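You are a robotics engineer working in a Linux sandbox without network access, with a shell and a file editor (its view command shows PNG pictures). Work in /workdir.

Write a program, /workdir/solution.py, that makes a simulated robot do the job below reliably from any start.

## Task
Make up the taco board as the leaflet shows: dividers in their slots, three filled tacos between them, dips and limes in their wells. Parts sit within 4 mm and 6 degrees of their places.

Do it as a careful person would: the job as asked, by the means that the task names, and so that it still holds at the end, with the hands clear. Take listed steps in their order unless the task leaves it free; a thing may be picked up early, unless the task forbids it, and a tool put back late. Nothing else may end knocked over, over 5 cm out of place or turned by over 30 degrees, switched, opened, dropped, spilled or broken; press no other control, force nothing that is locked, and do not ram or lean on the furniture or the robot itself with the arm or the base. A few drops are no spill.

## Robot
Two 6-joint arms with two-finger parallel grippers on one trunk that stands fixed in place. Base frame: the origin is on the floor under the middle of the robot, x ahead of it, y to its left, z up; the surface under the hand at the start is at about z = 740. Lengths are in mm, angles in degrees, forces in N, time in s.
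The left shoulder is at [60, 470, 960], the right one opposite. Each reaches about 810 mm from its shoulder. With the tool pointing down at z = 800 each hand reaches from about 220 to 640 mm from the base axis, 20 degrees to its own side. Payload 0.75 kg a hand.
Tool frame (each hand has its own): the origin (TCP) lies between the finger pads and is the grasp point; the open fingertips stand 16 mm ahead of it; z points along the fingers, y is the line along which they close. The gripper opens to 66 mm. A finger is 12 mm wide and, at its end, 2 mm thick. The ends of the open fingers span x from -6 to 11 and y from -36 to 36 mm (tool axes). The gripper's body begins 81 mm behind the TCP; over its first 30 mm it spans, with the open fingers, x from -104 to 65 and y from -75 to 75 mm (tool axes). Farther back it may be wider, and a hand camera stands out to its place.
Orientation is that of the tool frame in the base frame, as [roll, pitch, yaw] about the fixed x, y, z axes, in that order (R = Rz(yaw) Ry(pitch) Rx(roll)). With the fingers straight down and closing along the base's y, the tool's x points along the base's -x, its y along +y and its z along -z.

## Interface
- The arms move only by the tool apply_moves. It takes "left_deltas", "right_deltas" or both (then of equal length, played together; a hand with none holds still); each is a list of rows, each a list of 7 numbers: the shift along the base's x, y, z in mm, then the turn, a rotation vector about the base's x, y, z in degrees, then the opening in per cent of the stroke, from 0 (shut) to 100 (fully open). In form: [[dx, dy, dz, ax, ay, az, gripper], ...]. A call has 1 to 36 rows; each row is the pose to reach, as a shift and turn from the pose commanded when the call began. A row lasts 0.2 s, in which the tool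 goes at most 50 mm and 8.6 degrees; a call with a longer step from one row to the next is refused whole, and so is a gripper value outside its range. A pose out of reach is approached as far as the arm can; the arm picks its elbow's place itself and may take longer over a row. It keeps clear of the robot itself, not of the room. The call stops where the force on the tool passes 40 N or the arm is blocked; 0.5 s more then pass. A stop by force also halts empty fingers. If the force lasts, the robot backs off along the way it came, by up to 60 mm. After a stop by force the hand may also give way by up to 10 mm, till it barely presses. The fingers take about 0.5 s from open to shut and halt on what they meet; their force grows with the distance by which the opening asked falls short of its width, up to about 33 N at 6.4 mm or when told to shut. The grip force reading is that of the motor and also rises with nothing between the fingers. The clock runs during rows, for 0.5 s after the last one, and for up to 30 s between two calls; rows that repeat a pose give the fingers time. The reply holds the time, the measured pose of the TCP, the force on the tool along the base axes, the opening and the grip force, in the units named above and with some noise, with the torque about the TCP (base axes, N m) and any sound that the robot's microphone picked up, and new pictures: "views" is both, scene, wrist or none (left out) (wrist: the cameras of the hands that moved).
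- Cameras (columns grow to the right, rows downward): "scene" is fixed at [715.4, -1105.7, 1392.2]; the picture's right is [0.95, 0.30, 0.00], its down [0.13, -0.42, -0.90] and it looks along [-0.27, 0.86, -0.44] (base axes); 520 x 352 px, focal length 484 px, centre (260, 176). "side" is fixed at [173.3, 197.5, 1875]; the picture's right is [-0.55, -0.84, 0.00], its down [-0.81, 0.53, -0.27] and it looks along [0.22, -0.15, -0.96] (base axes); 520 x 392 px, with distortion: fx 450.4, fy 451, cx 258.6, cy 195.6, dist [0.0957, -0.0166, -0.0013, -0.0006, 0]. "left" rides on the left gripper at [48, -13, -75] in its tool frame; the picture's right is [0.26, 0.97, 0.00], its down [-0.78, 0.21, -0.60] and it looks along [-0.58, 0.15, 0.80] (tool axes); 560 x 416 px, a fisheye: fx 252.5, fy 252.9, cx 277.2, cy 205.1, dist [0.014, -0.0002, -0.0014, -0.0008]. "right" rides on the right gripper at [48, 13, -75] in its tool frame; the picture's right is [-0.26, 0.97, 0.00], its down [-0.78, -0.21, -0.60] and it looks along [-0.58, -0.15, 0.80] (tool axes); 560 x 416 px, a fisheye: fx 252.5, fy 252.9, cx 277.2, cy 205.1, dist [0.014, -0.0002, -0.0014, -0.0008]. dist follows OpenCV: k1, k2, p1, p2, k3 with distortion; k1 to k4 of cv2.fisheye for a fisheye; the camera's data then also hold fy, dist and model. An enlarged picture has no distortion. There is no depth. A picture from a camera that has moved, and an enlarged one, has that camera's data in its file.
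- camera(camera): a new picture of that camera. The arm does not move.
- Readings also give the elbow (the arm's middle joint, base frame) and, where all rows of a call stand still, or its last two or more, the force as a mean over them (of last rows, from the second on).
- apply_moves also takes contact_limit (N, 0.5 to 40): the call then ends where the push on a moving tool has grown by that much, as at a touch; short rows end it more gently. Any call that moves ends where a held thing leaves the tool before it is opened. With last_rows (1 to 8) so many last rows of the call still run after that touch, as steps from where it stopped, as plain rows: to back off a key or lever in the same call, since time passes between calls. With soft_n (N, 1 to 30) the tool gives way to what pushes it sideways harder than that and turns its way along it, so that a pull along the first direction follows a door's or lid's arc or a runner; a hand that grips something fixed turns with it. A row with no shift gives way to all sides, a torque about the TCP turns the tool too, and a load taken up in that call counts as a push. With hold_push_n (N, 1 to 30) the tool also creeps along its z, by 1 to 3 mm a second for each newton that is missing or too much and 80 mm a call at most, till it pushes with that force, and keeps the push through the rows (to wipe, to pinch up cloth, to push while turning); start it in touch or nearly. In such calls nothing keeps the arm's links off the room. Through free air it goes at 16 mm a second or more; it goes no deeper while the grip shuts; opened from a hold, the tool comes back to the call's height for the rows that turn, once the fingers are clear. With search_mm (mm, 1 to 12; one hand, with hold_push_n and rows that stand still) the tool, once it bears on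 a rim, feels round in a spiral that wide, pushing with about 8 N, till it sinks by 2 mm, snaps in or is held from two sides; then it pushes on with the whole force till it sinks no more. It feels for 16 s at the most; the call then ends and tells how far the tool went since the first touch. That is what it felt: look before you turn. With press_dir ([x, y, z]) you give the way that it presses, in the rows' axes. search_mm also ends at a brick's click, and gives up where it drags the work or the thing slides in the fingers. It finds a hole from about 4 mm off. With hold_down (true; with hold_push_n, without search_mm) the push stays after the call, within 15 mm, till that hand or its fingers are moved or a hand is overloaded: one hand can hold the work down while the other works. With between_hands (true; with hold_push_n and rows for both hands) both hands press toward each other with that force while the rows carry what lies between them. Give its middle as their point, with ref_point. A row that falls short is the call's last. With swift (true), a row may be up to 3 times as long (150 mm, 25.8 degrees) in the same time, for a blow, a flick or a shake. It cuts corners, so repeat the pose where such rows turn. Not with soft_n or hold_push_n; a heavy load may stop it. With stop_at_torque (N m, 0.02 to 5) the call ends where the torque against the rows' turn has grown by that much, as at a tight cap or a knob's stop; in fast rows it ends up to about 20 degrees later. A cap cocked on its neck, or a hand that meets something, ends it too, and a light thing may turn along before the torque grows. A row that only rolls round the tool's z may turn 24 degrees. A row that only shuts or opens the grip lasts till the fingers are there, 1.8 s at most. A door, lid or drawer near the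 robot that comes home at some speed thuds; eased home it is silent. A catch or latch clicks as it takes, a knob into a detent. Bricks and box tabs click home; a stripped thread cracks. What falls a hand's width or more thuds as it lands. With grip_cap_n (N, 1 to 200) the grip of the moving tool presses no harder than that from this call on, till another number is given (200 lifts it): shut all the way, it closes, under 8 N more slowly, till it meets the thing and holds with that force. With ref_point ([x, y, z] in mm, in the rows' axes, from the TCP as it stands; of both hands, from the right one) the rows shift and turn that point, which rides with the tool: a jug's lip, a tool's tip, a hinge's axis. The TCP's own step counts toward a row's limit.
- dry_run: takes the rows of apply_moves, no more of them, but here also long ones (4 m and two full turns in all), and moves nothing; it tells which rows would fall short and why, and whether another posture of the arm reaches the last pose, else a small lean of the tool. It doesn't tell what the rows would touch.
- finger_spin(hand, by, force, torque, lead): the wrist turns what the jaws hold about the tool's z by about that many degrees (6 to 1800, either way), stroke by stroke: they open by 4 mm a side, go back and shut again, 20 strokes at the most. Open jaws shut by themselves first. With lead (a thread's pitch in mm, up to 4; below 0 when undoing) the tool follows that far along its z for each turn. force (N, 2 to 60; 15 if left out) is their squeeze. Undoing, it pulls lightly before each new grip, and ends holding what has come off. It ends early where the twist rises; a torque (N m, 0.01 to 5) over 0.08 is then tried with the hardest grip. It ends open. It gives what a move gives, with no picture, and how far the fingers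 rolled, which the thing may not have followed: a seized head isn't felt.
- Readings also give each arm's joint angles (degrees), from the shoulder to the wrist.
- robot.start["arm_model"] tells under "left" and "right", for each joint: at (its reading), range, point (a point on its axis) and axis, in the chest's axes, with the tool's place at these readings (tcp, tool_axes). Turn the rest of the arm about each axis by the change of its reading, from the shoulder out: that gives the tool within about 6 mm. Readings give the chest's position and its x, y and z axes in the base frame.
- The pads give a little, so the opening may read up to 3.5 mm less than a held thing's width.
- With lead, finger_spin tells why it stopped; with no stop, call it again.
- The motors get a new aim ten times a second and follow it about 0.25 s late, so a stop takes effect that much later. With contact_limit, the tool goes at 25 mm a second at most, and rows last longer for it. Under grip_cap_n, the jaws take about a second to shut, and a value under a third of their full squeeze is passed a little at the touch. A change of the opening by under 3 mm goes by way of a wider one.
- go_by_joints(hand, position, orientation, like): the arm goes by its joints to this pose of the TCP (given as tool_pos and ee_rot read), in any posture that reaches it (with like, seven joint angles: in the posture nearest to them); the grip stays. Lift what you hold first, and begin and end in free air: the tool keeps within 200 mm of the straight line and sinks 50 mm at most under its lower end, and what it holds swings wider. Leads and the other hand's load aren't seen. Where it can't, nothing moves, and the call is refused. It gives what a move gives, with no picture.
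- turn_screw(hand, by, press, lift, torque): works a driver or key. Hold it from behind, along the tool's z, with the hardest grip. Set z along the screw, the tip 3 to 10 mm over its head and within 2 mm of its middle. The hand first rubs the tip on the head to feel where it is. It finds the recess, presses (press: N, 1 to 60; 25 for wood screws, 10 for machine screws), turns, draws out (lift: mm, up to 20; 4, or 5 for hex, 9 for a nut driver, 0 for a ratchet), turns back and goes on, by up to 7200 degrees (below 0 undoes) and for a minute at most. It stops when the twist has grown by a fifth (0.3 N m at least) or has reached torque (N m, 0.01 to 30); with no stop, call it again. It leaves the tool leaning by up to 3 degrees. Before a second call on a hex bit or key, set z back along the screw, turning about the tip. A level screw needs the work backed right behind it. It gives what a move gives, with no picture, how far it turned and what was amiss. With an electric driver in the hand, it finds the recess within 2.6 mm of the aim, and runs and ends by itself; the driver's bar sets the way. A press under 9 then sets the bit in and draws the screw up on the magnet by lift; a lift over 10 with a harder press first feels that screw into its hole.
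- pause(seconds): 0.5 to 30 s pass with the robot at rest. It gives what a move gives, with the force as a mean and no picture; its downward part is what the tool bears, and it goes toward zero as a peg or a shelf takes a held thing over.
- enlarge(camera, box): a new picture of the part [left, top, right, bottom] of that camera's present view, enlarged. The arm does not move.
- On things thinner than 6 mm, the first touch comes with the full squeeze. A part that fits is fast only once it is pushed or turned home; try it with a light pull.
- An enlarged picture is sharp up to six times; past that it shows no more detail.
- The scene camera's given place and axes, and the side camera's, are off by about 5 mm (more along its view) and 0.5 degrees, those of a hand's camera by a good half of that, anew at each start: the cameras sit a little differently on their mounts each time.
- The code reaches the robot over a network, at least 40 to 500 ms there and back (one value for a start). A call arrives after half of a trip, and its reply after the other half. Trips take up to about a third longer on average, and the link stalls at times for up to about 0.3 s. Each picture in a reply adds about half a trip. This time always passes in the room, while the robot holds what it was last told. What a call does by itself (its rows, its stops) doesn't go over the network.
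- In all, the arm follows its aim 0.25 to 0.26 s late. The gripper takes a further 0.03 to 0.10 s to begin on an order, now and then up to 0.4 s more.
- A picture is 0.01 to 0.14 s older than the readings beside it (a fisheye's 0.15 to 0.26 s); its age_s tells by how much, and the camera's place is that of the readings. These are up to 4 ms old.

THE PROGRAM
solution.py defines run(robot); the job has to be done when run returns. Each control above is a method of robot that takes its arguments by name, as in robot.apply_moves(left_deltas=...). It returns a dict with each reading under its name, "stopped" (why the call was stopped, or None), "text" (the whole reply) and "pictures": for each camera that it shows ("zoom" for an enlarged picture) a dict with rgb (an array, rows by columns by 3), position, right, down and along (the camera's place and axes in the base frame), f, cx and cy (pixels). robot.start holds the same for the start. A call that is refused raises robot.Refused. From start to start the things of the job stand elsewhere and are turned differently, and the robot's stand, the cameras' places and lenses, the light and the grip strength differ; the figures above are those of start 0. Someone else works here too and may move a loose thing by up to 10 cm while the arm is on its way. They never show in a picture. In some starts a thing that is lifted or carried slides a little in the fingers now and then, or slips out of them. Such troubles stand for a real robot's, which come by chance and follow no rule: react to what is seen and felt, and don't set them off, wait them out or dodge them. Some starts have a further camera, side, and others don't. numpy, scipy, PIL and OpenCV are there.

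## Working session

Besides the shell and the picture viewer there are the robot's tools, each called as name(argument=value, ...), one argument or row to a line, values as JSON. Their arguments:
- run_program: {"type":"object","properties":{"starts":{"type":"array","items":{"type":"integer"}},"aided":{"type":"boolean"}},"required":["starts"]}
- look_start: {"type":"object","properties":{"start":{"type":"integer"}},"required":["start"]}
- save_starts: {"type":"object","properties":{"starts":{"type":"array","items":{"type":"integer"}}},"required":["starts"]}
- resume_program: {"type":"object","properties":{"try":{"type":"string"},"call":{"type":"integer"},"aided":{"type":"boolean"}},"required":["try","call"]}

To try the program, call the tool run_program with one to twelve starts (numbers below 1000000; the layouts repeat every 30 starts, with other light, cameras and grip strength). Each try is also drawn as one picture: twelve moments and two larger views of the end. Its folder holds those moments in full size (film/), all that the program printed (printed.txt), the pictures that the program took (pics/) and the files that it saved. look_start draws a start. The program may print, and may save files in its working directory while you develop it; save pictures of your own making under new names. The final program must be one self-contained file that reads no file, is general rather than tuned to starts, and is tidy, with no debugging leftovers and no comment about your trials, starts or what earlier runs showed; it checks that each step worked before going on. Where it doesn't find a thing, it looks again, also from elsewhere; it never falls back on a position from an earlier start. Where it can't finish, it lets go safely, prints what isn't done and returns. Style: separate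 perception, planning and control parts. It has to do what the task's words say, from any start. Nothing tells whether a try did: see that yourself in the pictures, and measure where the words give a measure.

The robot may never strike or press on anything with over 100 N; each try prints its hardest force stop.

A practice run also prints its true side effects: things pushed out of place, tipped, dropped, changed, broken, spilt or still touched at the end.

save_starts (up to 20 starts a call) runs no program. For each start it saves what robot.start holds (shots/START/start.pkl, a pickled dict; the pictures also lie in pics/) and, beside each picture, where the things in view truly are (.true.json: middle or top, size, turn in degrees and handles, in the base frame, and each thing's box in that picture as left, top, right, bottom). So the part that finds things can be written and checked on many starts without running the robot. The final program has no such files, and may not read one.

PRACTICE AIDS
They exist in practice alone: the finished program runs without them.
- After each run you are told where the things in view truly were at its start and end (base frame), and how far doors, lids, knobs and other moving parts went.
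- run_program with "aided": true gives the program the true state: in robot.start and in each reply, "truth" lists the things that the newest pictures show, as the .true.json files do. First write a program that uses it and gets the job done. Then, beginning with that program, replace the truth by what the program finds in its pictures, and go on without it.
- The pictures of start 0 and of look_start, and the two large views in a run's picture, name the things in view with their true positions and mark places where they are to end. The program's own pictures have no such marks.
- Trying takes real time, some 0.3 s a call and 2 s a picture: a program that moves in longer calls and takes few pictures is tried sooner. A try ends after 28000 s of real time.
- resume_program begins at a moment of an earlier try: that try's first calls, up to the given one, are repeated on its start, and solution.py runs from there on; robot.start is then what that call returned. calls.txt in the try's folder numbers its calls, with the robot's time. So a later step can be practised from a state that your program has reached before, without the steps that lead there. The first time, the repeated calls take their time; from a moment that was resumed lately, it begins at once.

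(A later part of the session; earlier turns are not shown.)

```bash
cd /workdir; cat src/d_scene.py
```

```text
def sight_board(view, guesses, others=()):
    """The board in a view whose camera may be far from where it is thought to be, or None."""
    for guess in guesses:
        for span in (0.0, 20.0):
            start = search([view], BOARD, guess, others, [span, span, 0, 0, 0, span / 3.5])
            match = fit(view, BOARD, start, others, [20, 20, 10, 3, 3, 5], reaches=(10, 8, 6, 4, 3, 2, 2))
            if match.support > 0.41 and match.share > 0.25:
                return match
    return None


def board_guesses(views):
    for pose in likely_poses(BOARD, views, 2):
        yield from (pose, pose @ turn(Z, 180))


def adjust(arms, sightings, board):
    """Find the arms' errors and the level board's pose that explain all sightings of the board."""
    count = len(ERROR_SPREAD)
    groups = []
    for index, arm in enumerate(arms):
        own = [(view.joints, seen, weight) for view, (seen, weight) in sightings.items() if view.arm is arm]
        if own:
            groups.append((arm, slice(index * count, (index + 1) * count), *map(np.array, zip(*own))))

    def board_at(values):
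        return board @ shift(*100 * values[-3:-1]) @ turn(Z, 30 * values[-1])

    def misfits(values):
        parts = [values]
        for arm, own, joints, seen, weights in groups:
            steps = step_between(board_at(values), arm.camera(joints, values[own] * ERROR_SPREAD) @ seen)
            parts.append((weights @ steps[..., None]).ravel())
        return np.concatenate(parts)

    values = np.concatenate([arm.errors / ERROR_SPREAD for arm in arms] + [np.zeros(3)])
    for loss in ("linear", "soft_l1"):
        values = least_squares(misfits, values, loss=loss, f_scale=2.0, ftol=1e-3).x
    for arm, own, *_ in groups:
        arm.errors = values[own] * ERROR_SPREAD
    return board_at(values)


def calibrate(arms, views):
    """Calibrate the arms and their cameras' colours on the board; returns its pose, or None if the views disagree."""
    board, sightings = None, {}
    for view in views + views:
        if view in sightings:
            continue
        view.refresh()
        match = sight_board(view, itertools.chain([] if board is None else [board], board_guesses([view])))
        if match:
            doubt = 2 * inv(match.information + 1e-3 * np.eye(6)) + np.diag([0.3, 0.3, 0.3, 0.15, 0.15, 0.1]) ** 2
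            sightings[view] = inv(view.camera) @ match.pose, inv(np.linalg.cholesky(doubt))
            board = adjust(arms, sightings, level(match.pose, TABLE) if board is None else board)
    for view in views:
        view.refresh()
    strays = [norm(origin(view.camera @ seen) - origin(board)) for view, (seen, _) in sightings.items()]
    note("calibration", np.array(strays))  #DEV
    if min(sum(view.arm is arm for view in sightings) for arm in arms) < 4 or max(strays) > 5:
        for arm in arms:
            arm.errors = np.zeros(len(ERROR_SPREAD))
        return None
    top = apply(board, grid(np.arange(-100, 101, 10), np.arange(-150, 151, 10), [BOARD_TOP]))
    for arm in arms:
        colours = [sample(view.rgb, view.project(top))[view.shows(top)] for view in sightings if view.arm is arm]
        gains = BOARD_COLOUR / np.median(np.vstack(colours), 0)
        arm.balance = gains / gains.mean()
    return board


def best_views(views, kind, pose, others, most):
    """The views that show most of a thing at this pose, nearest and steepest first."""
    corners = apply(pose, kind.shape.points[::5])

    def merit(view):
        sight = view.eye - origin(pose)
        return view.shows(corners, others).mean() ** 3 * unit(sight)[Z] ** 2 * 300 / norm(sight)

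    merits = {view: merit(view) for view in views}
    ranked = sorted(views, key=merits.get, reverse=True)[:most]
    return [view for view in ranked if merits[view] > max(0.02, 0.25 * merits[ranked[0]])]


def home_in(view, kind, pose, others, height_spread):
    """Fit a standing thing, searching on from each result till it stays."""
    reach, spin = max(8.0, kind.shape.radius / 4), 1.0 if kind.period else 1e-3
    for _ in range(5):
        start = search([view], kind, pose, others, [reach, 7, 0, 0, 0, 7 * bool(kind.period)])
        match = fit(view, kind, start, others, [8, 8, height_spread, 0.1, 0.1, 7 * spin], pose, (5.0, 3.5, 2.5, 2.0))
        if abs(step_between(pose, match.pose)[[X, Y, 5]]).max() < 3.5:
            break
        pose = at_height(match.pose, origin(pose)[Z])
    return match


def rated(kind, pose, views, others):
    """How well the views, on average, show the thing at about this pose."""
    matches = [fit(view, kind, pose, others, [2, 2, 1.5, 0.3, 0.3, 1.5 if kind.period else 1e-3]) for view in views]
    return Match(pose, support=np.mean([match.support for match in matches]),
                 colour=np.mean([match.colour for match in matches]))


def examine(kind, pose, views, others):
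    """Fit a standing thing in the best view, and rate it by that view and the next best."""
    views = best_views(views, kind, pose, others, 3)
    return rated(kind, home_in(views[0], kind, pose, others, 1.5).pose, views, others) if views else Match(pose)


def triangulate(kind, pose, views, others):
    """Fit a filling that may lie tilted and at any height, in several views at once."""
    for span in (14, 10, 6):
        pose = search(views, kind, pose, others, [span, span, span, 0, 0, 0])
        pose = search(views, kind, pose, others, [0, 0, 0, 0, span, span])
    for _ in range(4):
        matches = [fit(view, kind, pose, others, [6, 6, 6, 8, 6, 6], reaches=(4.0, 2.5)) for view in views]
        pull = sum(match.information @ step_between(pose, match.pose) for match in matches)
        pose = nudged(pose, np.linalg.solve(sum(match.information for match in matches) + 0.01 * np.eye(6), pull))
    if tilt(pose) > 100:
        pose = pose @ shift(z=kind.shape.size[Z]) @ turn(Y, 180)
    return rated(kind, pose, views, others)


def examine_fallen(kind, pose, views, others):
    """Fit a filling near a standing pose, however it may have come to lie."""
    views, middle = best_views(views, kind, pose, (), 3), shift(z=kind.shape.size[Z] / 2)
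    if len(views) < 2:
        return Match(pose)
    return max((triangulate(kind, shift(z=rise) @ pose @ middle @ turn(X, roll) @ inv(middle), views, others)
                for rise, roll in ((10, 0), (45, 0), (10, -45), (10, 45), (10, -90))), key=lambda match: match.quality)


def overlap(first, second):
    """The share of the smaller thing's footprint that lies within the other's."""
    outlines = [apply(thing.pose, prism(thing.kind.shape.footprint, 0))[:, :2].astype(np.float32)
                for thing in (first, second)]
    return cv2.intersectConvexConvex(*outlines)[0] / min(map(cv2.contourArea, outlines))


def sightings_of(kind, count, views, known, fallen):
    """Parts of a kind that the views may show, each with its quality and whether it lies tilted or on something."""
    for rank, pose in enumerate(likely_poses(kind, views, 2 * count + 7, known)):
        for flip in kind.flips:
            flat = examine(kind, pose @ turn(Z, flip), views, known)
            yield flat.quality, Thing(kind, grounded(flat.pose, known)), False
            if fallen and kind in FILLINGS and (rank < 2 or flat.quality > 0.45):
                match = examine_fallen(kind, flat.pose, views, known)
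                lying = grounded(match.pose, known)
                note("  fallen", kind.name, origin(match.pose), tilt(match.pose), match.quality, "flat", flat.quality)  #DEV
                if tilt(match.pose) < 7 and origin(match.pose)[Z] < origin(lying)[Z] + 6:
                    yield match.quality - 0.05, Thing(kind, lying), False
                elif match.quality > 0.9:
                    yield match.quality - 0.1, Thing(kind, match.pose), True


def detect(wanted, views, known, least, fallen=False):
    """Parts beside the known things, or fallen on to them, best first, of each kind as many as are wanted at most."""
    sightings = [sighting for kind in set(wanted) for sighting in sightings_of(kind, wanted.count(kind), views, known, fallen)]
    found, wanted = [], list(wanted)
    for quality, part, aloft in sorted(sightings, key=lambda sighting: -sighting[0]):
        rivals = [other for other in known + found
                  if other.kind not in FLOORS and (not aloft or part.kind.colours[0] in other.kind.colours)]
        if part.kind in wanted and quality > least and all(overlap(part, other) < 0.2 + 0.3 * aloft for other in rivals):
            wanted.remove(part.kind)
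            found.append(part)
            note("found", part.kind.name, origin(part.pose), heading(part.pose), tilt(part.pose), quality)  #DEV
    return found


def frame_scores(kind, frame, poses, views, margin):
    """How clearly an edge runs, and the kind's colour ends, along a four-sided frame at each pose."""
    sides = np.roll(frame, -1, 0) - frame
    outline = (frame + sides * np.linspace(0.12, 0.88, 5 if margin > 10 else 12)[:, None, None]).reshape(-1, 3)
    inward = np.resize(unit(np.roll(sides, -1, 0)), outline.shape) * margin
    total, weight = 0.0, 0.05
    for view in views:
        material = view.material(kind.colours)
        inner, outer = (view.project(apply(poses, outline + side * inward)) for side in (1, -1))
        trust = sample(view.free, inner) * sample(view.free, outer) * norm(inner - outer, axis=2) ** 2 / margin ** 2
        score = sample(material, inner) - sample(material, outer)
        if margin < 10:
            score += np.tanh(3 * norm(sample(view.tones, inner) - sample(view.tones, outer), axis=2))
        total, weight = total + trust * score, weight + trust
    return (total / weight).mean(1)


def find_frames(kind, frame, yaws, count, views):
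    """Large things that show a four-sided frame, such as a rim, by a search from coarse to fine."""
    x, y, yaw = grid(np.arange(280, 900, 25), np.arange(-700, 850, 25), yaws).T
    poses = shift(x, y, TABLE) @ turn(Z, yaw)
    scores = frame_scores(kind, frame, poses, views, 22.0)
    things = []
    while len(things) < count and scores.max() > 0.25:
        pose = poses[scores.argmax()]
        scores[norm(origin(poses) - origin(pose), axis=1) < 1.5 * kind.shape.radius] = 0
        for span, margin in ((30, 12.0), (14, 6.0), (6, 3.5)):
            x, y, yaw = grid(*[np.linspace(-span, span, 7)] * 3).T
            near = pose @ shift(x, y) @ turn(Z, yaw / 3)
            pose = near[frame_scores(kind, frame, near, views, margin).argmax()]
        things.append(Thing(kind, pose))
    return things


ROBOT_BODY = [Thing(BEAM, shift(z=TABLE))] + [Thing(ARM_FOOT, shift(60.0, y, TABLE)) for y in (470.0, -470.0)]


def find_furniture(views):
    bins = find_frames(BINS, BIN_RIM, (0,), 2, views)
    walls = [Thing(WALL, shift(0, origin(row.pose)[Y] + 100, TABLE)) for row in bins if origin(row.pose)[Y] > 0]
    return (find_frames(TRAY, prism(rectangle(*TRAY.shape.size[:2]), TRAY.shape.size[Z]), (0, 90), 2, views)
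            + find_frames(LEAFLET, SHEET, (-12, 0, 12), 1, views) + bins + walls + ROBOT_BODY)


class Scene:
    """What is known to stand on the table, kept up to date from the views."""

    def __init__(self, places):
        self.places = places
        self.board = self.board_home = None
        self.furniture, self.loose, self.placed = list(ROBOT_BODY), [], {}
        self.bare = np.zeros((0, 3))

    def things(self, *without):
        return [thing for thing in [self.board, *self.furniture, *self.loose, *self.placed.values()]
                if thing and thing not in without]

    def shell_at(self, place):
        """The place of the shell that holds a filling's place, or None."""
        return next((other for other in self.placed if other.kind is SHELL and place.kind in FILLINGS
                     and origin(other.pose)[Y] == origin(place.pose)[Y]), None)

    def layers(self, place):
        """The places and parts of the fillings that lie in the same taco as this place."""
        return {other: part for other, part in self.placed.items()
                if other.kind in FILLINGS and np.array_equal(origin(other.pose)[:2], origin(place.pose)[:2])}

    def goal(self, place):
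        """The pose for a place; a filling goes half the way with its shell."""
        shell = self.shell_at(place)
        x, y, _, yaw = self.error(self.placed[shell], shell) / 2 if shell else np.zeros(4)
        return self.board.pose @ place.pose @ shift(x, y) @ turn(Z, yaw)

    def accept(self, part, place):
        self.loose.remove(part)
        self.placed[place] = part

    def reopen(self, place):
        self.loose.append(self.placed.pop(place))

    def unaccounted(self):
        """The kinds of the parts that are still needed but whose poses aren't known."""
        needed = Counter(place.kind for place in self.places if place not in self.placed)
        return list((needed - Counter(part.kind for part in self.loose)).elements())

    def error(self, part, place):
        """The step from a place to a part, less any turn that leaves the part the same."""
        step, period = step_between(self.goal(place), part.pose), part.kind.period
        return np.append(step[:3], wrap(heading(part.pose) - heading(self.goal(place)), period) if period else 0)

    def sits(self, part, place, play):
        x, y, z, yaw = self.error(part, place)
        return part.kind is place.kind and np.hypot(x, y) < play and abs(z) < 3 and abs(yaw) < 2 + play

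    def layers_sit(self, place, play):
        return all(self.sits(layer, own, play) for own, layer in self.layers(place).items())

    def set_board(self, pose):
        self.board, self.board_home = Thing(BOARD, pose), pose

    def take_stock(self, views):
        """Find the furniture and the loose parts anew, all but those that nearly sit in a place."""
        self.furniture = find_furniture(views)
        self.loose = [part for part in self.loose if any(self.sits(part, place, 8) for place in self.places)]
        self.recover(views, 0.6)
        self.bare = bare_table(views, [thing for thing in self.things() if thing.kind in FLOORS] + self.loose)

    def recover(self, views, least, fallen=False):
        """Find missing parts: fillings that lie where they belong, then anything that stands on the table."""
        for place in self.places:
            if place.kind in self.unaccounted() and place not in self.placed and self.shell_at(place):
                match = examine(place.kind, self.goal(place), views, self.things())
                part = Thing(place.kind, level(match.pose, origin(self.goal(place))[Z]))
                if match.quality > 0.65 and all(overlap(part, other) < 0.2 for other in self.loose):
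                    self.loose.append(part)
        self.loose += detect(self.unaccounted(), views, self.things(), least, fallen)

    def locate(self, part, view, held=()):
        """Bring a standing part's pose up to date; False if the view doesn't show it near there."""
        others = self.things(part) + list(held)
        match = home_in(view, part.kind, part.pose, others, 0.5)
        if match.quality < 0.7 and self._stands_alone(part, part.pose):
            for x, y in ((0, 18), (0, -18), (25, 0), (-25, 0)):
                rival = home_in(view, part.kind, part.pose @ shift(x, y), others, 0.5)
                if rival.quality > match.quality + 0.1 and self._stands_alone(part, rival.pose):
                    match = rival
        sketch("locate", view, part.kind, part.pose, match, others)  #DEV
        found = match.quality > 0.47 and match.support > 0.22 and match.share > 0.3
        if found:
            part.pose = at_height(match.pose, origin(part.pose)[Z])
        return found

    def _stands_alone(self, part, pose):
        return all(overlap(Thing(part.kind, pose), other) < 0.2
                   for other in [*self.loose, *self.placed.values()] if other is not part)

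    def track_trays(self, part, view):
        """Bring up to date the pose of any tray whose rim runs near the part."""
        for tray in (thing for thing in self.furniture if thing.kind is TRAY):
            beyond = (abs(origin(inv(tray.pose) @ part.pose)[:2]) - TRAY.shape.size[:2] / 2).max()
            if abs(beyond) < part.kind.shape.radius + 30:
                others = self.things(tray)
                start = search([view], TRAY_RIM, tray.pose, others, [14, 14, 0, 0, 0, 4])
                match = fit(view, TRAY_RIM, start, others, [8, 8, 0.3, 0.05, 0.05, 3], tray.pose, (6.0, 4.0, 2.5))
                sketch("tray", view, TRAY, tray.pose, match, others)  #DEV
                if match.support > 0.45:
                    tray.pose = level(match.pose, TABLE)

    def check_seat(self, part, view):
        """See whether a part thought to be down in its hole rests on the rim instead, at one side or all round."""
        kind, others = part.kind, self.things(part)
        slope = np.degrees(WELL_DEPTH / kind.shape.size[X])
        perches = [shift(z=WELL_DEPTH)] + [turn(Z, yaw) @ shift(1.5, 0, WELL_DEPTH / 2) @ turn(Y, -slope) @ turn(Z, -yaw)
                                           for yaw in range(0, 360, kind.period or 60)]
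        seated, *perched = [fit(view, kind, part.pose @ change, others, [3, 3, 0.5, 0.3, 0.3, 2 if kind.period else 1e-3],
                                reaches=(7.0, 4.0, 2.5, 2.0)) for change in [np.eye(4)] + perches]
        best = max(perched, key=lambda match: match.support)
        note("  seat", seated.support, np.array([match.support for match in perched]) * 100)  #DEV
        if best.support > seated.support + 0.08:
            part.pose = best.pose

    def locate_held(self, part, view):
        """Bring the pose of a part in the fingers up to date, as it may have slid; a slice is squeezed narrower."""
        kind, spin = part.kind, 1.0 if part.kind.period else 1e-3
        if kind.shape is SLICE:
            kind = replace(kind, shape=Shape(SLICE.corners * [1, min((view.opening + 0.5) / SLICE.size[Y], 1), 1]))
        firm = fit(view, kind, part.pose, [], [2.0, 0.8, 0.5, 0.3, 0.4, 1.0 * spin], reaches=(5.0, 3.5, 2.5, 2.5))
        starts = [search([view], kind, part.pose, [], [8, 0, 6, 0, pitch, 0]) for pitch in (0, 10)]
        slid = max((fit(view, kind, start, [], [6, 1, 6, 0.5, 7, 3 * spin], part.pose, (8.0, 5.0, 3.5, 2.5))
                    for start in starts), key=lambda match: match.support)
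        match = slid if slid.support > firm.support + 0.07 else firm
        sketch("held" + ("-slid" if match is slid else ""), view, kind, part.pose, match, [])  #DEV
        if match.support > 0.25:
            part.pose = match.pose
        return match.support > 0.25

    def track_board(self, view, held=()):
        """Bring the pose of the board, and of all that is placed on it, up to date."""
        others = self.things(self.board) + list(held)
        match = fit(view, BOARD, self.board.pose, others, [1.0, 1.0, 0.6, 0.1, 0.1, 0.25], self.board_home, (5.0, 3.5, 2.5))
        sketch("board", view, BOARD, self.board_home, match, others)  #DEV
        if match.support > 0.26:
            self._move_board(match.pose)
            self.board_home = level(nudged(self.board_home, 0.3 * step_between(self.board_home, match.pose)), TABLE)
        return match.support > 0.26

    def track_place(self, place, view, held=()):
        """Track the board, and for a filling its shell as well."""
        seen, shell = self.track_board(view, held), self.shell_at(place)
        if seen and shell:
            self.locate(self.placed[shell], view, held)
        return seen

    def track_layers(self, place, view):
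        """Track the fillings that lie half hidden under the one of this place."""
        for part in self.layers(place).values():
            others, lengthwise = self.things(part), 0.5 if part.kind is MEAT else 3.0  # the meat's ends hardly show
            start = search([view], part.kind, part.pose, others, [1.5 * lengthwise, 4, 0, 0, 0, 3])
            match = fit(view, part.kind, start, others, [lengthwise, 3, 0.4, 0.1, 0.1, 2], part.pose, (3.5, 2.5, 2.0))
            sketch("layer", view, part.kind, part.pose, match, others)  #DEV
            if match.support > 0.35 and match.share > 0.25:
                part.pose = at_height(match.pose, origin(part.pose)[Z])

    def confirm(self, place, view):
        """Whether the view shows the place's part within the task's bounds."""
        part = self.placed[place]
        return self.track_board(view) and self.locate(part, view) and self.sits(part, place, LAST_PLAY)

    def find_board(self, views):
        """Find the board anew, as it may have been moved."""
        for view in views:
            match = sight_board(view, itertools.chain([self.board.pose], board_guesses(views)), self.things(self.board))
            if match:
                self.board_home = level(match.pose, TABLE)
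                self._move_board(self.board_home)
                return

    def _move_board(self, pose):
        change = pose @ inv(self.board.pose)
        for thing in [self.board, *self.placed.values()]:
            thing.pose = change @ thing.pose
```

```bash
cd /workdir; cat src/e_planning.py
```

```text
# =============================================================================
# Planning
# =============================================================================

@dataclass
class Grip:
    """How a kind is held: its width, the height of the point pinched, and how far the tips go past that."""

    width: float
    height: float
    depth: float
    offsets: tuple
    force: float


GRIPS = {
    DIVIDER: Grip(18.0, 29.0, 7.0, (0, -11, 11, -22, 22), 28.0),
    SHELL: Grip(51.0, 56.0, 10.0, (0,), 6.0),
    MEAT: Grip(25.0, 11.0, 6.0, (0, -16, 16, -32, 32), 10.0),
    CHEESE: Grip(24.0, 7.0, 3.0, (0, -14, 14, -28, 28), 8.0),
    TOMATO: Grip(25.0, 7.0, 3.0, (0,), 3.5),
    AVOCADO: Grip(25.0, 7.0, 3.0, (0,), 3.5),
    LIME: Grip(46.0, 25.0, 8.0, (0,), 6.0),
    CREAM: Grip(54.0, 25.0, 7.0, (0,), 14.0),
    SALSA: Grip(54.0, 25.0, 7.0, (0,), 14.0),
}
GOES_ALONG = {MEAT: 0.4, CHEESE: 0.9, TOMATO: 1.0, AVOCADO: 1.0}  # the share of a filling's slide that the other layers make
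RELEASE_GAP = 3.5
LEANS = (0, 8, 16, 24, 30, 36, 41, 46, 50, 54, -8, -16, -24, -32, -40)
PAD_LEAN = 41  # leaning farther, a fingertip that presses down touches with its slippery flank


def finger_points():
    """Points on one finger, from its inner face outward."""
    depth, along, out = grid([0, 4, 8, 12, 17, 23, 30, 38, 47, 58, 70], [-1, 0, 1], [0, 1]).T
    return np.column_stack([along * np.minimum(6 + 0.36 * depth, 27.5),
                            np.where(out, np.minimum(2.5 + 0.42 * depth, 29), 0.085 * depth), depth])


FINGER = finger_points()
HAND_BODY = np.vstack([
    grid([-22, 24], [-76, -57, -38, 38, 57, 76], [90]), grid([-22, 24], [-76, 76], [120]),  # rail
    grid([-52], [-24, 0, 24], [86]), grid([-65], [-24, 0, 24], [98]),  # camera
    grid([45, 80, 115], [-25, 0, 25], [114]), grid([128], [-25, 25], [140]),  # bracket
    grid([-40, 40], [-40, 40], [165, 205, 250]),  # wrist
])


def hand_points(opening, shut=STROKE):
    """Points on the hand, and on the way that its fingertips take as they close to that width."""
    tips = [FINGER[FINGER[:, Z] == 0] + [0, width / 2, 0] for width in np.arange(shut, opening - 3, 8)]
    finger = np.vstack([FINGER + [0, opening / 2, 0]] + tips)
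    return np.vstack([finger, finger * [1, -1, 1], HAND_BODY])


def clearance(poses, points, things, floor=TABLE):
    """For each pose, the room that the points leave above or beside the things; less for points far out."""
    placed = apply(poses, points).reshape(-1, 3)
    gaps = np.minimum(placed[:, Z] - floor, 30.0)
    for thing in things:
        shape, local = thing.kind.shape, apply(inv(thing.pose), placed)
        near = np.flatnonzero(((local > shape.corners.min(0) - 30) & (local < shape.corners.max(0) + 30)).all(1))
        for planes in shape.covers:
            gaps[near] = np.minimum(gaps[near], (local[near] @ planes[:, :3].T + planes[:, 3]).max(1, initial=-99))
    return (gaps.reshape(-1, len(points)) - np.clip(0.06 * (points[:, Z] - 30), 0, 6)).min(1)


def hand_room(arm, poses, points, things):
    """The hand's clearance as it truly stands, and from the robot's body as the robot reckons it from its orders."""
    joints = arm.joints_for(poses)
    orders = arm.forward(joints - arm.sag(joints))
    return np.minimum(clearance(poses, points, things), clearance(orders, points, ROBOT_BODY, floor=0.0) - 7)


def raised(arm, poses, rise):
    """The hand's poses lifted, and drawn toward the shoulder where the arm would fall short."""
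    wrist = origin(poses) + HAND_LENGTH * poses[..., :3, Z] - arm.shoulder
    reach, radius = np.maximum(norm(wrist, axis=-1), 596.0), norm(wrist[..., :2], axis=-1)
    pull = np.minimum(np.sqrt(reach ** 2 - (wrist[..., Z] + rise) ** 2) / radius, 1) - 1
    return shift(wrist[..., X] * pull, wrist[..., Y] * pull, rise) @ poses


def hover(poses):
    """Where the hand waits to see what it is to grasp, or has just let go."""
    return shift(z=34.0) @ poses @ shift(z=32.0)


def strain(arm, poses, rise=34.0):
    """A cost for nearing the arm's limits on the way down to each pose."""
    slack = np.minimum(arm.slack(poses), arm.slack(shift(z=rise) @ poses))
    return np.where(slack > 0, np.exp(-slack / 6) + (arm.joints_for(poses)[..., 5] / 200) ** 2, np.inf)


def misgiving(part, poses):
    """A cost for coming to a part much as the hand did when it failed."""
    return sum(3 * np.exp(-(step_between(failure, poses) ** 2).sum(1) / 18 ** 2) for failure in part.failures)


@cache
def grasps(kind, askew=False):
    """The hand's poses in a part's frame as it comes and once it has squared the part, the widths to span, and costs."""
    grip, height = GRIPS[kind], kind.shape.size[Z]
    twists, rolls, lifts = (0,), (0,), (0, 5) if kind is MEAT else (0,)
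    if askew:
        twists += (-18, 18, -35, 35, -48, 48) if kind.period else ()
        rolls += (-8, 8, -16, 16)
        lifts = (3, 8) if kind is MEAT else lifts
    offset, flip, twist, roll, lift, lean = grid(grip.offsets, kind.flips, twists, rolls, lifts, LEANS).T
    pinch = shift(offset, 0, grip.height + lift + 2.5 * np.sin(np.radians(abs(lean))) + 0.12 * abs(roll)) @ turn(Z, flip)
    tips = turn(Y, -lean) @ shift(z=-grip.depth)
    hands, spans = pinch @ turn(Z, twist) @ turn(X, roll) @ tips, np.full(len(lean), grip.width)
    costs = (((lean - 5) / 32) ** 2 + (offset / 22) ** 2 + (twist / (12 if kind.shape is SLICE else 22)) ** 2
             + (roll / 8) ** 2 + (lift / 5) ** 2)
    if askew and kind.period:
        x, y, z = np.moveaxis(apply(inv(hands), prism(kind.shape.points[::3, :2], height - 1, height - 6)), -1, 0)
        between = (z > 0) & (abs(x) < 6 + 0.36 * z)
        low, high = np.where(between, y, 0).min(1), np.where(between, y, 0).max(1)
        hands, spans = hands @ shift(y=(low + high) / 2), np.maximum(2 * np.ceil((high - low) / 2), grip.width)
    usable = spans <= STROKE - 5
    return hands[usable], (pinch @ tips)[usable], spans[usable], costs[usable]


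def symmetries(kind):
    return turn(Z, np.arange(0, 360, kind.period or 15))


def pick_costs(arm, part, hands, spans, others):
    """For hand poses in the part's frame: the cost of picking it up so, and the opening to come with."""
    poses = part.pose @ hands
    base = strain(arm, poses) + misgiving(part, poses)
    costs, openings = np.full(len(poses), np.inf), np.zeros(len(poses))
    for width, gap in itertools.product(np.unique(spans), (7.0, 4.5, 2.5)):
        index, opening = np.flatnonzero(np.isfinite(base) & (spans == width)), min(width + 2 * gap, STROKE)
        room = np.minimum(hand_room(arm, poses[index], hand_points(opening, width), others),
                          hand_room(arm, hover(poses[index]), hand_points(STROKE), others) - 3)
        cost = base[index] + np.where(room > -3, 0.4 * np.maximum(3.5 - room, 0) ** 2, np.inf) + 40 / (opening - width) ** 2
        openings[index] = np.where(cost < costs[index], opening, openings[index])
        costs[index] = np.minimum(cost, costs[index])
    return costs, openings


def release_rise(kind, poses, others):
    """How far above each pose the fingers must stay, as they do not fit down into a shell."""
    rises, points = np.zeros(len(poses)), hand_points(GRIPS[kind].width + RELEASE_GAP)
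    most, room = (48.0, 1.8) if kind in FILLINGS else (4.0, 0.8)
    for step in most / 2 ** np.arange(1, 7):
        rises += step * (clearance(shift(z=rises + step) @ poses, points, others) < room)
    return np.where(rises < 0.98 * most, rises, np.inf)


def place_costs(arm, kind, poses, others):
    costs = strain(arm, poses, 65.0 if kind in FILLINGS else 45.0)
    index = np.flatnonzero(np.isfinite(costs))
    rises = release_rise(kind, poses[index], others)
    room = clearance(shift(z=np.minimum(rises, 99)) @ poses[index], HAND_BODY, others)
    costs[index] += rises / 20 + (np.maximum(10 - room, 0) / 6) ** 2
    return costs


@dataclass
class Move:
    """The hand's pose in a part's frame to take it and to hold it, and where the part is to stand.

    The manner is to carry the part, to drag it under the fingertips, or to shove it a little by its sides.
    A final move ends in the part's place.
    """

    cost: float
    arm: ArmModel
    part: Thing
    grasp: np.ndarray
    hold: np.ndarray
    opening: float
    goal: np.ndarray
    final: bool
    manner: str = "carry"


class Options:
    """For each of a set of grasps, the cheapest way for one arm to pick a part up with it."""

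    def __init__(self, arm, part, others, askew=False):
        self.arm, self.part = arm, part
        self.hands, self.holds, spans, own_costs = grasps(part.kind, askew)
        turns = symmetries(part.kind)
        costs, openings = (values.reshape(len(turns), -1) for values in pick_costs(
            arm, part, (turns[:, None] @ self.hands).reshape(-1, 4, 4), np.tile(spans, len(turns)), others))
        self.costs, self.turns = costs.min(0) + own_costs, turns[costs.argmin(0)]
        self.openings = np.choose(costs.argmin(0), openings)

    def move(self, further_costs, goals, final):
        best = np.argmin(self.costs + further_costs)
        spin = self.turns[best]
        return Move((self.costs + further_costs)[best], self.arm, self.part, spin @ self.hands[best],
                    spin @ self.holds[best], self.openings[best], goals[best] @ inv(spin), final)


def endings(arm, kind, goal, others):
    """For each plain grasp, the cost of setting the part in its place, and the turn in which to."""
    goals = goal @ symmetries(kind)
    costs = place_costs(arm, kind, (goals[:, None] @ grasps(kind)[0]).reshape(-1, 4, 4), others).reshape(len(goals), -1)
    return costs.min(0), goals[costs.argmin(0)]


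def resting_spots(kind, things, bare):
    """Poses on the board, the trays and the bare table where a part can stand for a while, well clear of all else."""
    turns = turn(Z, np.arange(0, kind.period or 1, 30))
    body = np.vstack([kind.shape.points[::4], [0, 0, 0]]) * [1, 1, 0] + [0, 0, 16]
    body = np.vstack([body, body * [0.5, 0.5, 1]])

    def every_way(points):
        return (shift(*points.T)[:, None] @ turns).reshape(-1, 4, 4)

    def clear(poses, obstacles):
        return poses[clearance(poses, body, [Thing(thing.kind, shift(z=40) @ thing.pose) for thing in obstacles]) > 12]

    spots = [] if kind is DIVIDER else [clear(every_way(bare), things)]
    for floor in (thing for thing in things if thing.kind in FLOORS):
        half = floor.kind.shape.size[:2] / 2
        pitch, margin = (12, 3) if floor.kind is BOARD else (24, 16)
        local = every_way(grid(*[np.arange(-limit, limit, pitch) for limit in half], [FLOORS[floor.kind]]))
        foot = apply(local, prism(kind.shape.footprint, 0))[..., :2]
        fits = (abs(foot) < half - margin).all((1, 2))
        if floor.kind is BOARD:
            core = (foot + foot.mean(1, keepdims=True)) / 2
            for hole in HOLES:
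                fits &= ~(abs(core - hole.mean(0)) < np.ptp(hole, axis=0) / 2 + 3).all(2).any(1)
        spots.append(clear(floor.pose @ local[fits], [thing for thing in things if thing.kind not in FLOORS]))
    return np.vstack(spots)


def relays(part, finishes, spots, others, askew):
    """Moves to resting spots from which an arm can take the part on to its place, rather not at the table's edge."""
    kind, turns = part.kind, symmetries(part.kind)
    hands, *_, own_costs = grasps(kind)

    def reach_costs(arm, poses, costs):
        few = np.argsort(costs)[:12]
        return (strain(arm, spots[:, None, None] @ turns[:, None] @ poses[few]) + costs[few]).min((1, 2))

    starts = [Options(arm, part, others, askew) for arm in finishes]
    risks = 1.5 * np.exp((origin(spots)[:, X].min(initial=np.inf) - origin(spots)[:, X]) / 40)
    bounds = (risks + np.min([reach_costs(start.arm, start.holds, start.costs) for start in starts], 0)
              + np.min([reach_costs(arm, hands, own_costs + costs) for arm, (costs, _) in finishes.items()], 0))
    moves = []
    for index in np.argsort(bounds)[:60]:
        if bounds[index] + 0.8 >= min((move.cost for move in moves), default=np.inf):
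            break
        resting = Thing(kind, spots[index])
        onward = risks[index] + min(Options(arm, resting, others).move(*finishes[arm], True).cost for arm in finishes)
        for start in starts:
            few = np.argsort(start.costs)[:12]
            costs = np.full((len(turns), len(start.holds)), np.inf)
            costs[:, few] = pick_costs(start.arm, resting, (turns[:, None] @ start.holds[few]).reshape(-1, 4, 4),
                                       GRIPS[kind].width, others)[0].reshape(len(turns), -1)
            moves.append(start.move(costs.min(0) + onward, resting.pose @ turns[costs.argmin(0)], False))
    return moves


def drag_to(arm, part, goal, others, final, lever=0.0):
    """The best way to slide a part to the goal under the fingertips, which are shut to reach into a shell."""
    twist, lean, aside = grid(np.arange(0, 360, 15), [lean for lean in LEANS if lean <= PAD_LEAN], (0, -6, 6)).T
    hands = shift(lever, aside, part.kind.shape.size[Z]) @ turn(Z, twist) @ turn(Y, -lean) @ shift(6 * np.sign(lean))
    opening, costs = 0.0 if final else 8.0, (lean / 45) ** 2 + abs(aside) / 5 + misgiving(part, part.pose @ hands)
    for share in (0.0, 1.0, 0.5):
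        poses = nudged(part.pose, share * step_between(part.pose, goal)) @ hands
        costs = costs + strain(arm, poses) / 2
        index = np.flatnonzero(costs < 30)
        costs[index] += np.maximum(3 - hand_room(arm, poses[index], hand_points(opening), others), 0) ** 2
    return Move(costs.min(), arm, part, hands[costs.argmin()], hands[costs.argmin()], opening, goal, final, "drag")


def nudge_goal(part, place, scene):
    """Where to drag a filling so that it and the layers that go along with it share the error, and where to press it.

    A filling that lies askew is swung about one end instead.
    """
    x, y, _, yaw = scene.error(part, place)
    if abs(yaw) > 4.0:
        end = np.copysign(part.kind.shape.size[X] / 2, -y * yaw) * np.sign(part.pose[:3, X] @ scene.board.pose[:3, X])
        return part.pose @ shift(end) @ turn(Z, -np.clip(0.6 * yaw, -5, 5)) @ shift(-end), -0.6 * end
    layers = scene.layers(place)
    errors = np.array([[x, y]] + [scene.error(layer, own)[:2] for own, layer in layers.items()])
    shares = np.array([[1.0]] + [[GOES_ALONG[layer.kind]] for layer in layers.values()])
    ways = grid(*[np.arange(-20, 20.1, 0.5)] * 2)
    way = ways[np.argmin((norm(errors + shares * ways[:, None], axis=2) ** 4).sum(1) + 0.3 * norm(ways, axis=1))]
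    return shift(*scene.board.pose[:2, :2] @ way) @ part.pose, 0.0


def slides(part, bearings, others):
    """Poses to which a part can slide in a line, farthest first; straight away from the robot, it may push fillings."""
    waist = part.kind.shape.points[::3] * [1, 1, 0] + [0, 0, 6]
    for bearing in bearings:
        poses = shift(*np.outer(turn(Z, bearing)[:2, X], np.arange(0, 391 if bearing else 61, 10))) @ part.pose
        room = clearance(poses, waist, [thing for thing in others
                                        if thing.kind is not BEAM and (bearing or thing.kind not in FILLINGS)])
        x, y, _ = origin(poses).T
        free = (room >= min(room[0] - 1, 5)) & (x > min(x[0] - 3, 260)) & (abs(y) < max(abs(y[0]) + 10, 500))
        yield from poses[np.minimum.accumulate(free)][:1:-3]


def drags(arms, part, others):
    """Drags after which a part can be picked up better than now, at once or after one more away from the robot."""
    def pick_cost(pose):
        return min(Options(arm, Thing(part.kind, pose), others, True).costs.min() for arm in arms)

    def doubt(move):
        return np.sum(misgiving(part, (part.pose @ move.grasp)[None]))

    nearest = min((thing for thing in others if thing.kind in FLOORS), key=lambda thing: norm(thing.middle - part.middle))
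    bearings = np.append(np.arange(0, 360, 30), heading(nearest.pose) + np.arange(0, 360, 90))
    moves, present = [], pick_cost(part.pose)
    for end in slides(part, bearings, others):
        move = min((drag_to(arm, part, end, others, False) for arm in arms), key=lambda move: move.cost)
        if move.cost < 8 + doubt(move):
            onward = min(pick_cost(end), pick_cost(next(slides(Thing(part.kind, end), [0], others), end)) + 3)
            if onward < present - 1.5:
                moves.append(replace(move, cost=move.cost + onward + norm(origin(end) - origin(part.pose)) / 80))
    return moves


def topples(arms, part, others):
    """Drags across the top of a filling that has fallen on its side, to lay it flat."""
    top = apply(part.pose, part.kind.shape.corners)[:, Z].max()
    flat = shift(*part.middle[:2], top - part.kind.shape.size[Z]) @ turn(Z, heading(part.pose))
    for arm, way in itertools.product(arms, (-30, 30)):
        move = drag_to(arm, Thing(part.kind, flat, part.failures), flat @ shift(y=way), others, False)
        room = clearance(move.goal[None], part.kind.shape.points, others)[0]
        yield replace(move, cost=move.cost + max(-room, 0), part=part, grasp=inv(part.pose) @ flat @ move.grasp,
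                      goal=move.goal @ inv(flat) @ part.pose)


def shove(arm, shell, place, scene):
    """The move that shifts a shell by its sides, so that it and its fillings share what error is left."""
    offsets = np.array([origin(part.pose) - origin(shell.pose) for part in [shell, *scene.layers(place).values()]])
    x, y, _ = origin(scene.goal(place)) - (offsets.min(0) + offsets.max(0)) / 2
    goal = shift(x, y, origin(shell.pose)[Z]) @ turn(Z, heading(shell.pose) - scene.error(shell, place)[3])
    options = Options(arm, shell, scene.things(shell))
    return replace(options.move(0.0, options.turns, True), goal=goal, manner="shove")


class Planner:
    """Chooses the next move toward filling a place."""

    def __init__(self, arms, scene):
        self.arms, self.scene = arms, scene

    def next_move(self, place):
        """Set right or clear away what lies on the place, or else fetch a part; None if no move is found."""
        scene = self.scene
        ghost = Thing(place.kind, scene.goal(place))
        for part in sorted(scene.loose, key=lambda part: -part.middle[Z]):
            if not place.sunk and scene.sits(part, place, 20):
                goal, lever = nudge_goal(part, place, scene)
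                best = min((shove(arm, part, place, scene) if part.kind is SHELL else
                            drag_to(arm, part, goal, scene.things(part), True, lever) for arm in self.arms),
                           key=lambda move: move.cost)
                return best if np.isfinite(best.cost) else None
            if overlap(part, ghost) > 0:
                own = next(other for other in [place] + scene.places if other.kind is part.kind and other not in scene.placed)
                return self._fetch([part], own, [] if own is place else [ghost])
        return self._fetch([part for part in scene.loose if part.kind is place.kind], place, [])

    def _fetch(self, parts, place, kept_clear):
        """The best move that brings one of the parts nearer to the place, and into it unless another is to be kept clear."""
        def effort(move):
            return move.cost + (0.0 if move.final else 2.5 if move.manner == "carry" else 6.0)

        moves, stages = [], [("direct", 7.0), ("relay", 10.0), ("askew", 11.0), ("drag", np.inf)]
        for stage, enough in stages[1:] if kept_clear else stages:
            for part in parts:
                others = self.scene.things(part) + kept_clear
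                finishes = {arm: endings(arm, part.kind, self.scene.goal(place), others) for arm in self.arms}
                if stage == "direct":
                    moves += [Options(arm, part, others).move(*finishes[arm], True) for arm in self.arms]
                elif stage != "drag":
                    spots = resting_spots(part.kind, others, self.scene.bare)
                    moves += relays(part, finishes, spots, others, stage == "askew")
                elif part.kind in FILLINGS:
                    moves += (topples if tilt(part.pose) > 50 else drags)(self.arms, part, others)
            best = min(moves, key=effort, default=None)
            if best and effort(best) < enough:
                return best
        return None


def eased(length, speed):
    """Fractions of a way, one for each row, that start and end gently."""
    rows = int(np.ceil(max(2, 1.7 * length / speed, 1.8 * length ** (1 / 3))))
    time = np.arange(1, rows + 1) / rows
    return time ** 3 * (10 - 15 * time + 6 * time ** 2)


def straight(start, end, speed=14.0):
    step = step_between(start, end)
    return np.array([nudged(start, part * step) for part in eased(max(norm(step[:3]), 4 * norm(step[3:])), speed)])


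def swing(arm, stations, speed):
    """A path by the joints from the first pose to the last that passes near those between."""
    def way(joints):
        steps = step_between(arm.hand(joints[:-1]), arm.hand(joints[1:]))
        return np.append(0, np.cumsum(np.maximum(norm(steps[:, :3], axis=1), 5.6 * norm(steps[:, 3:], axis=1)) + 1e-6))

    def along(lengths):
        return np.column_stack([np.interp(lengths, marks, column) for column in dense.T])

    corners = arm.joints_for(np.array(stations))
    dense = np.vstack([np.linspace(a, b, 8) for a, b in zip(corners, corners[1:])])
    marks = way(dense)
    lengths = eased(marks[-1], speed) * marks[-1]
    blend = np.minimum(np.minimum(lengths, marks[-1] - lengths), 25.0)
    return arm.hand((along(lengths - blend) + along(lengths) + along(lengths + blend)) / 3)


def route(arm, start, end, points, things, speed):
    """The lowest path on which the points that ride with the hand keep clear of the things."""
    heights = np.array([origin(start)[Z], origin(end)[Z]])
    needed = min(14.0, clearance(np.array([start, end]), points, things).min() - 1.5)
    paths = []
    for rise in (0, 15, 30, 45, 60, 80, 100, 130, 170, 220):
        lifts = np.maximum(heights.min() + rise - heights, 0)
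        stations = [start, raised(arm, start, lifts[0]), raised(arm, end, lifts[1]), end]
        paths.append((clearance(swing(arm, stations, 15.0), points, things).min(), -rise, stations))
        if paths[-1][0] >= needed:
            break
    return swing(arm, max(paths)[2], speed)


def vantage(arm, target, aside=0.0, back=0.0, height=1220.0, spin=20.0):
    """A pose that points the fingers at the target, with the wrist that high, aside and back from it."""
    offset = target[:2] - arm.shoulder[:2]
    bearing = np.degrees(np.arctan2(offset[1], offset[0])) + aside * arm.sign
    radius = np.clip(norm(offset) - back, 200.0, np.sqrt(585.0 ** 2 - (height - arm.shoulder[Z]) ** 2))
    wrist = origin(shift(*arm.shoulder[:2], height) @ turn(Z, bearing) @ shift(radius))
    up = unit(wrist - target)
    left = unit(np.cross(up, turn(Z, bearing)[:3, X]))
    pose = shift(*wrist)
    pose[:3, :3] = np.transpose([np.cross(left, up), left, up])
    return pose @ turn(Z, spin * arm.sign) @ shift(z=-HAND_LENGTH)
```

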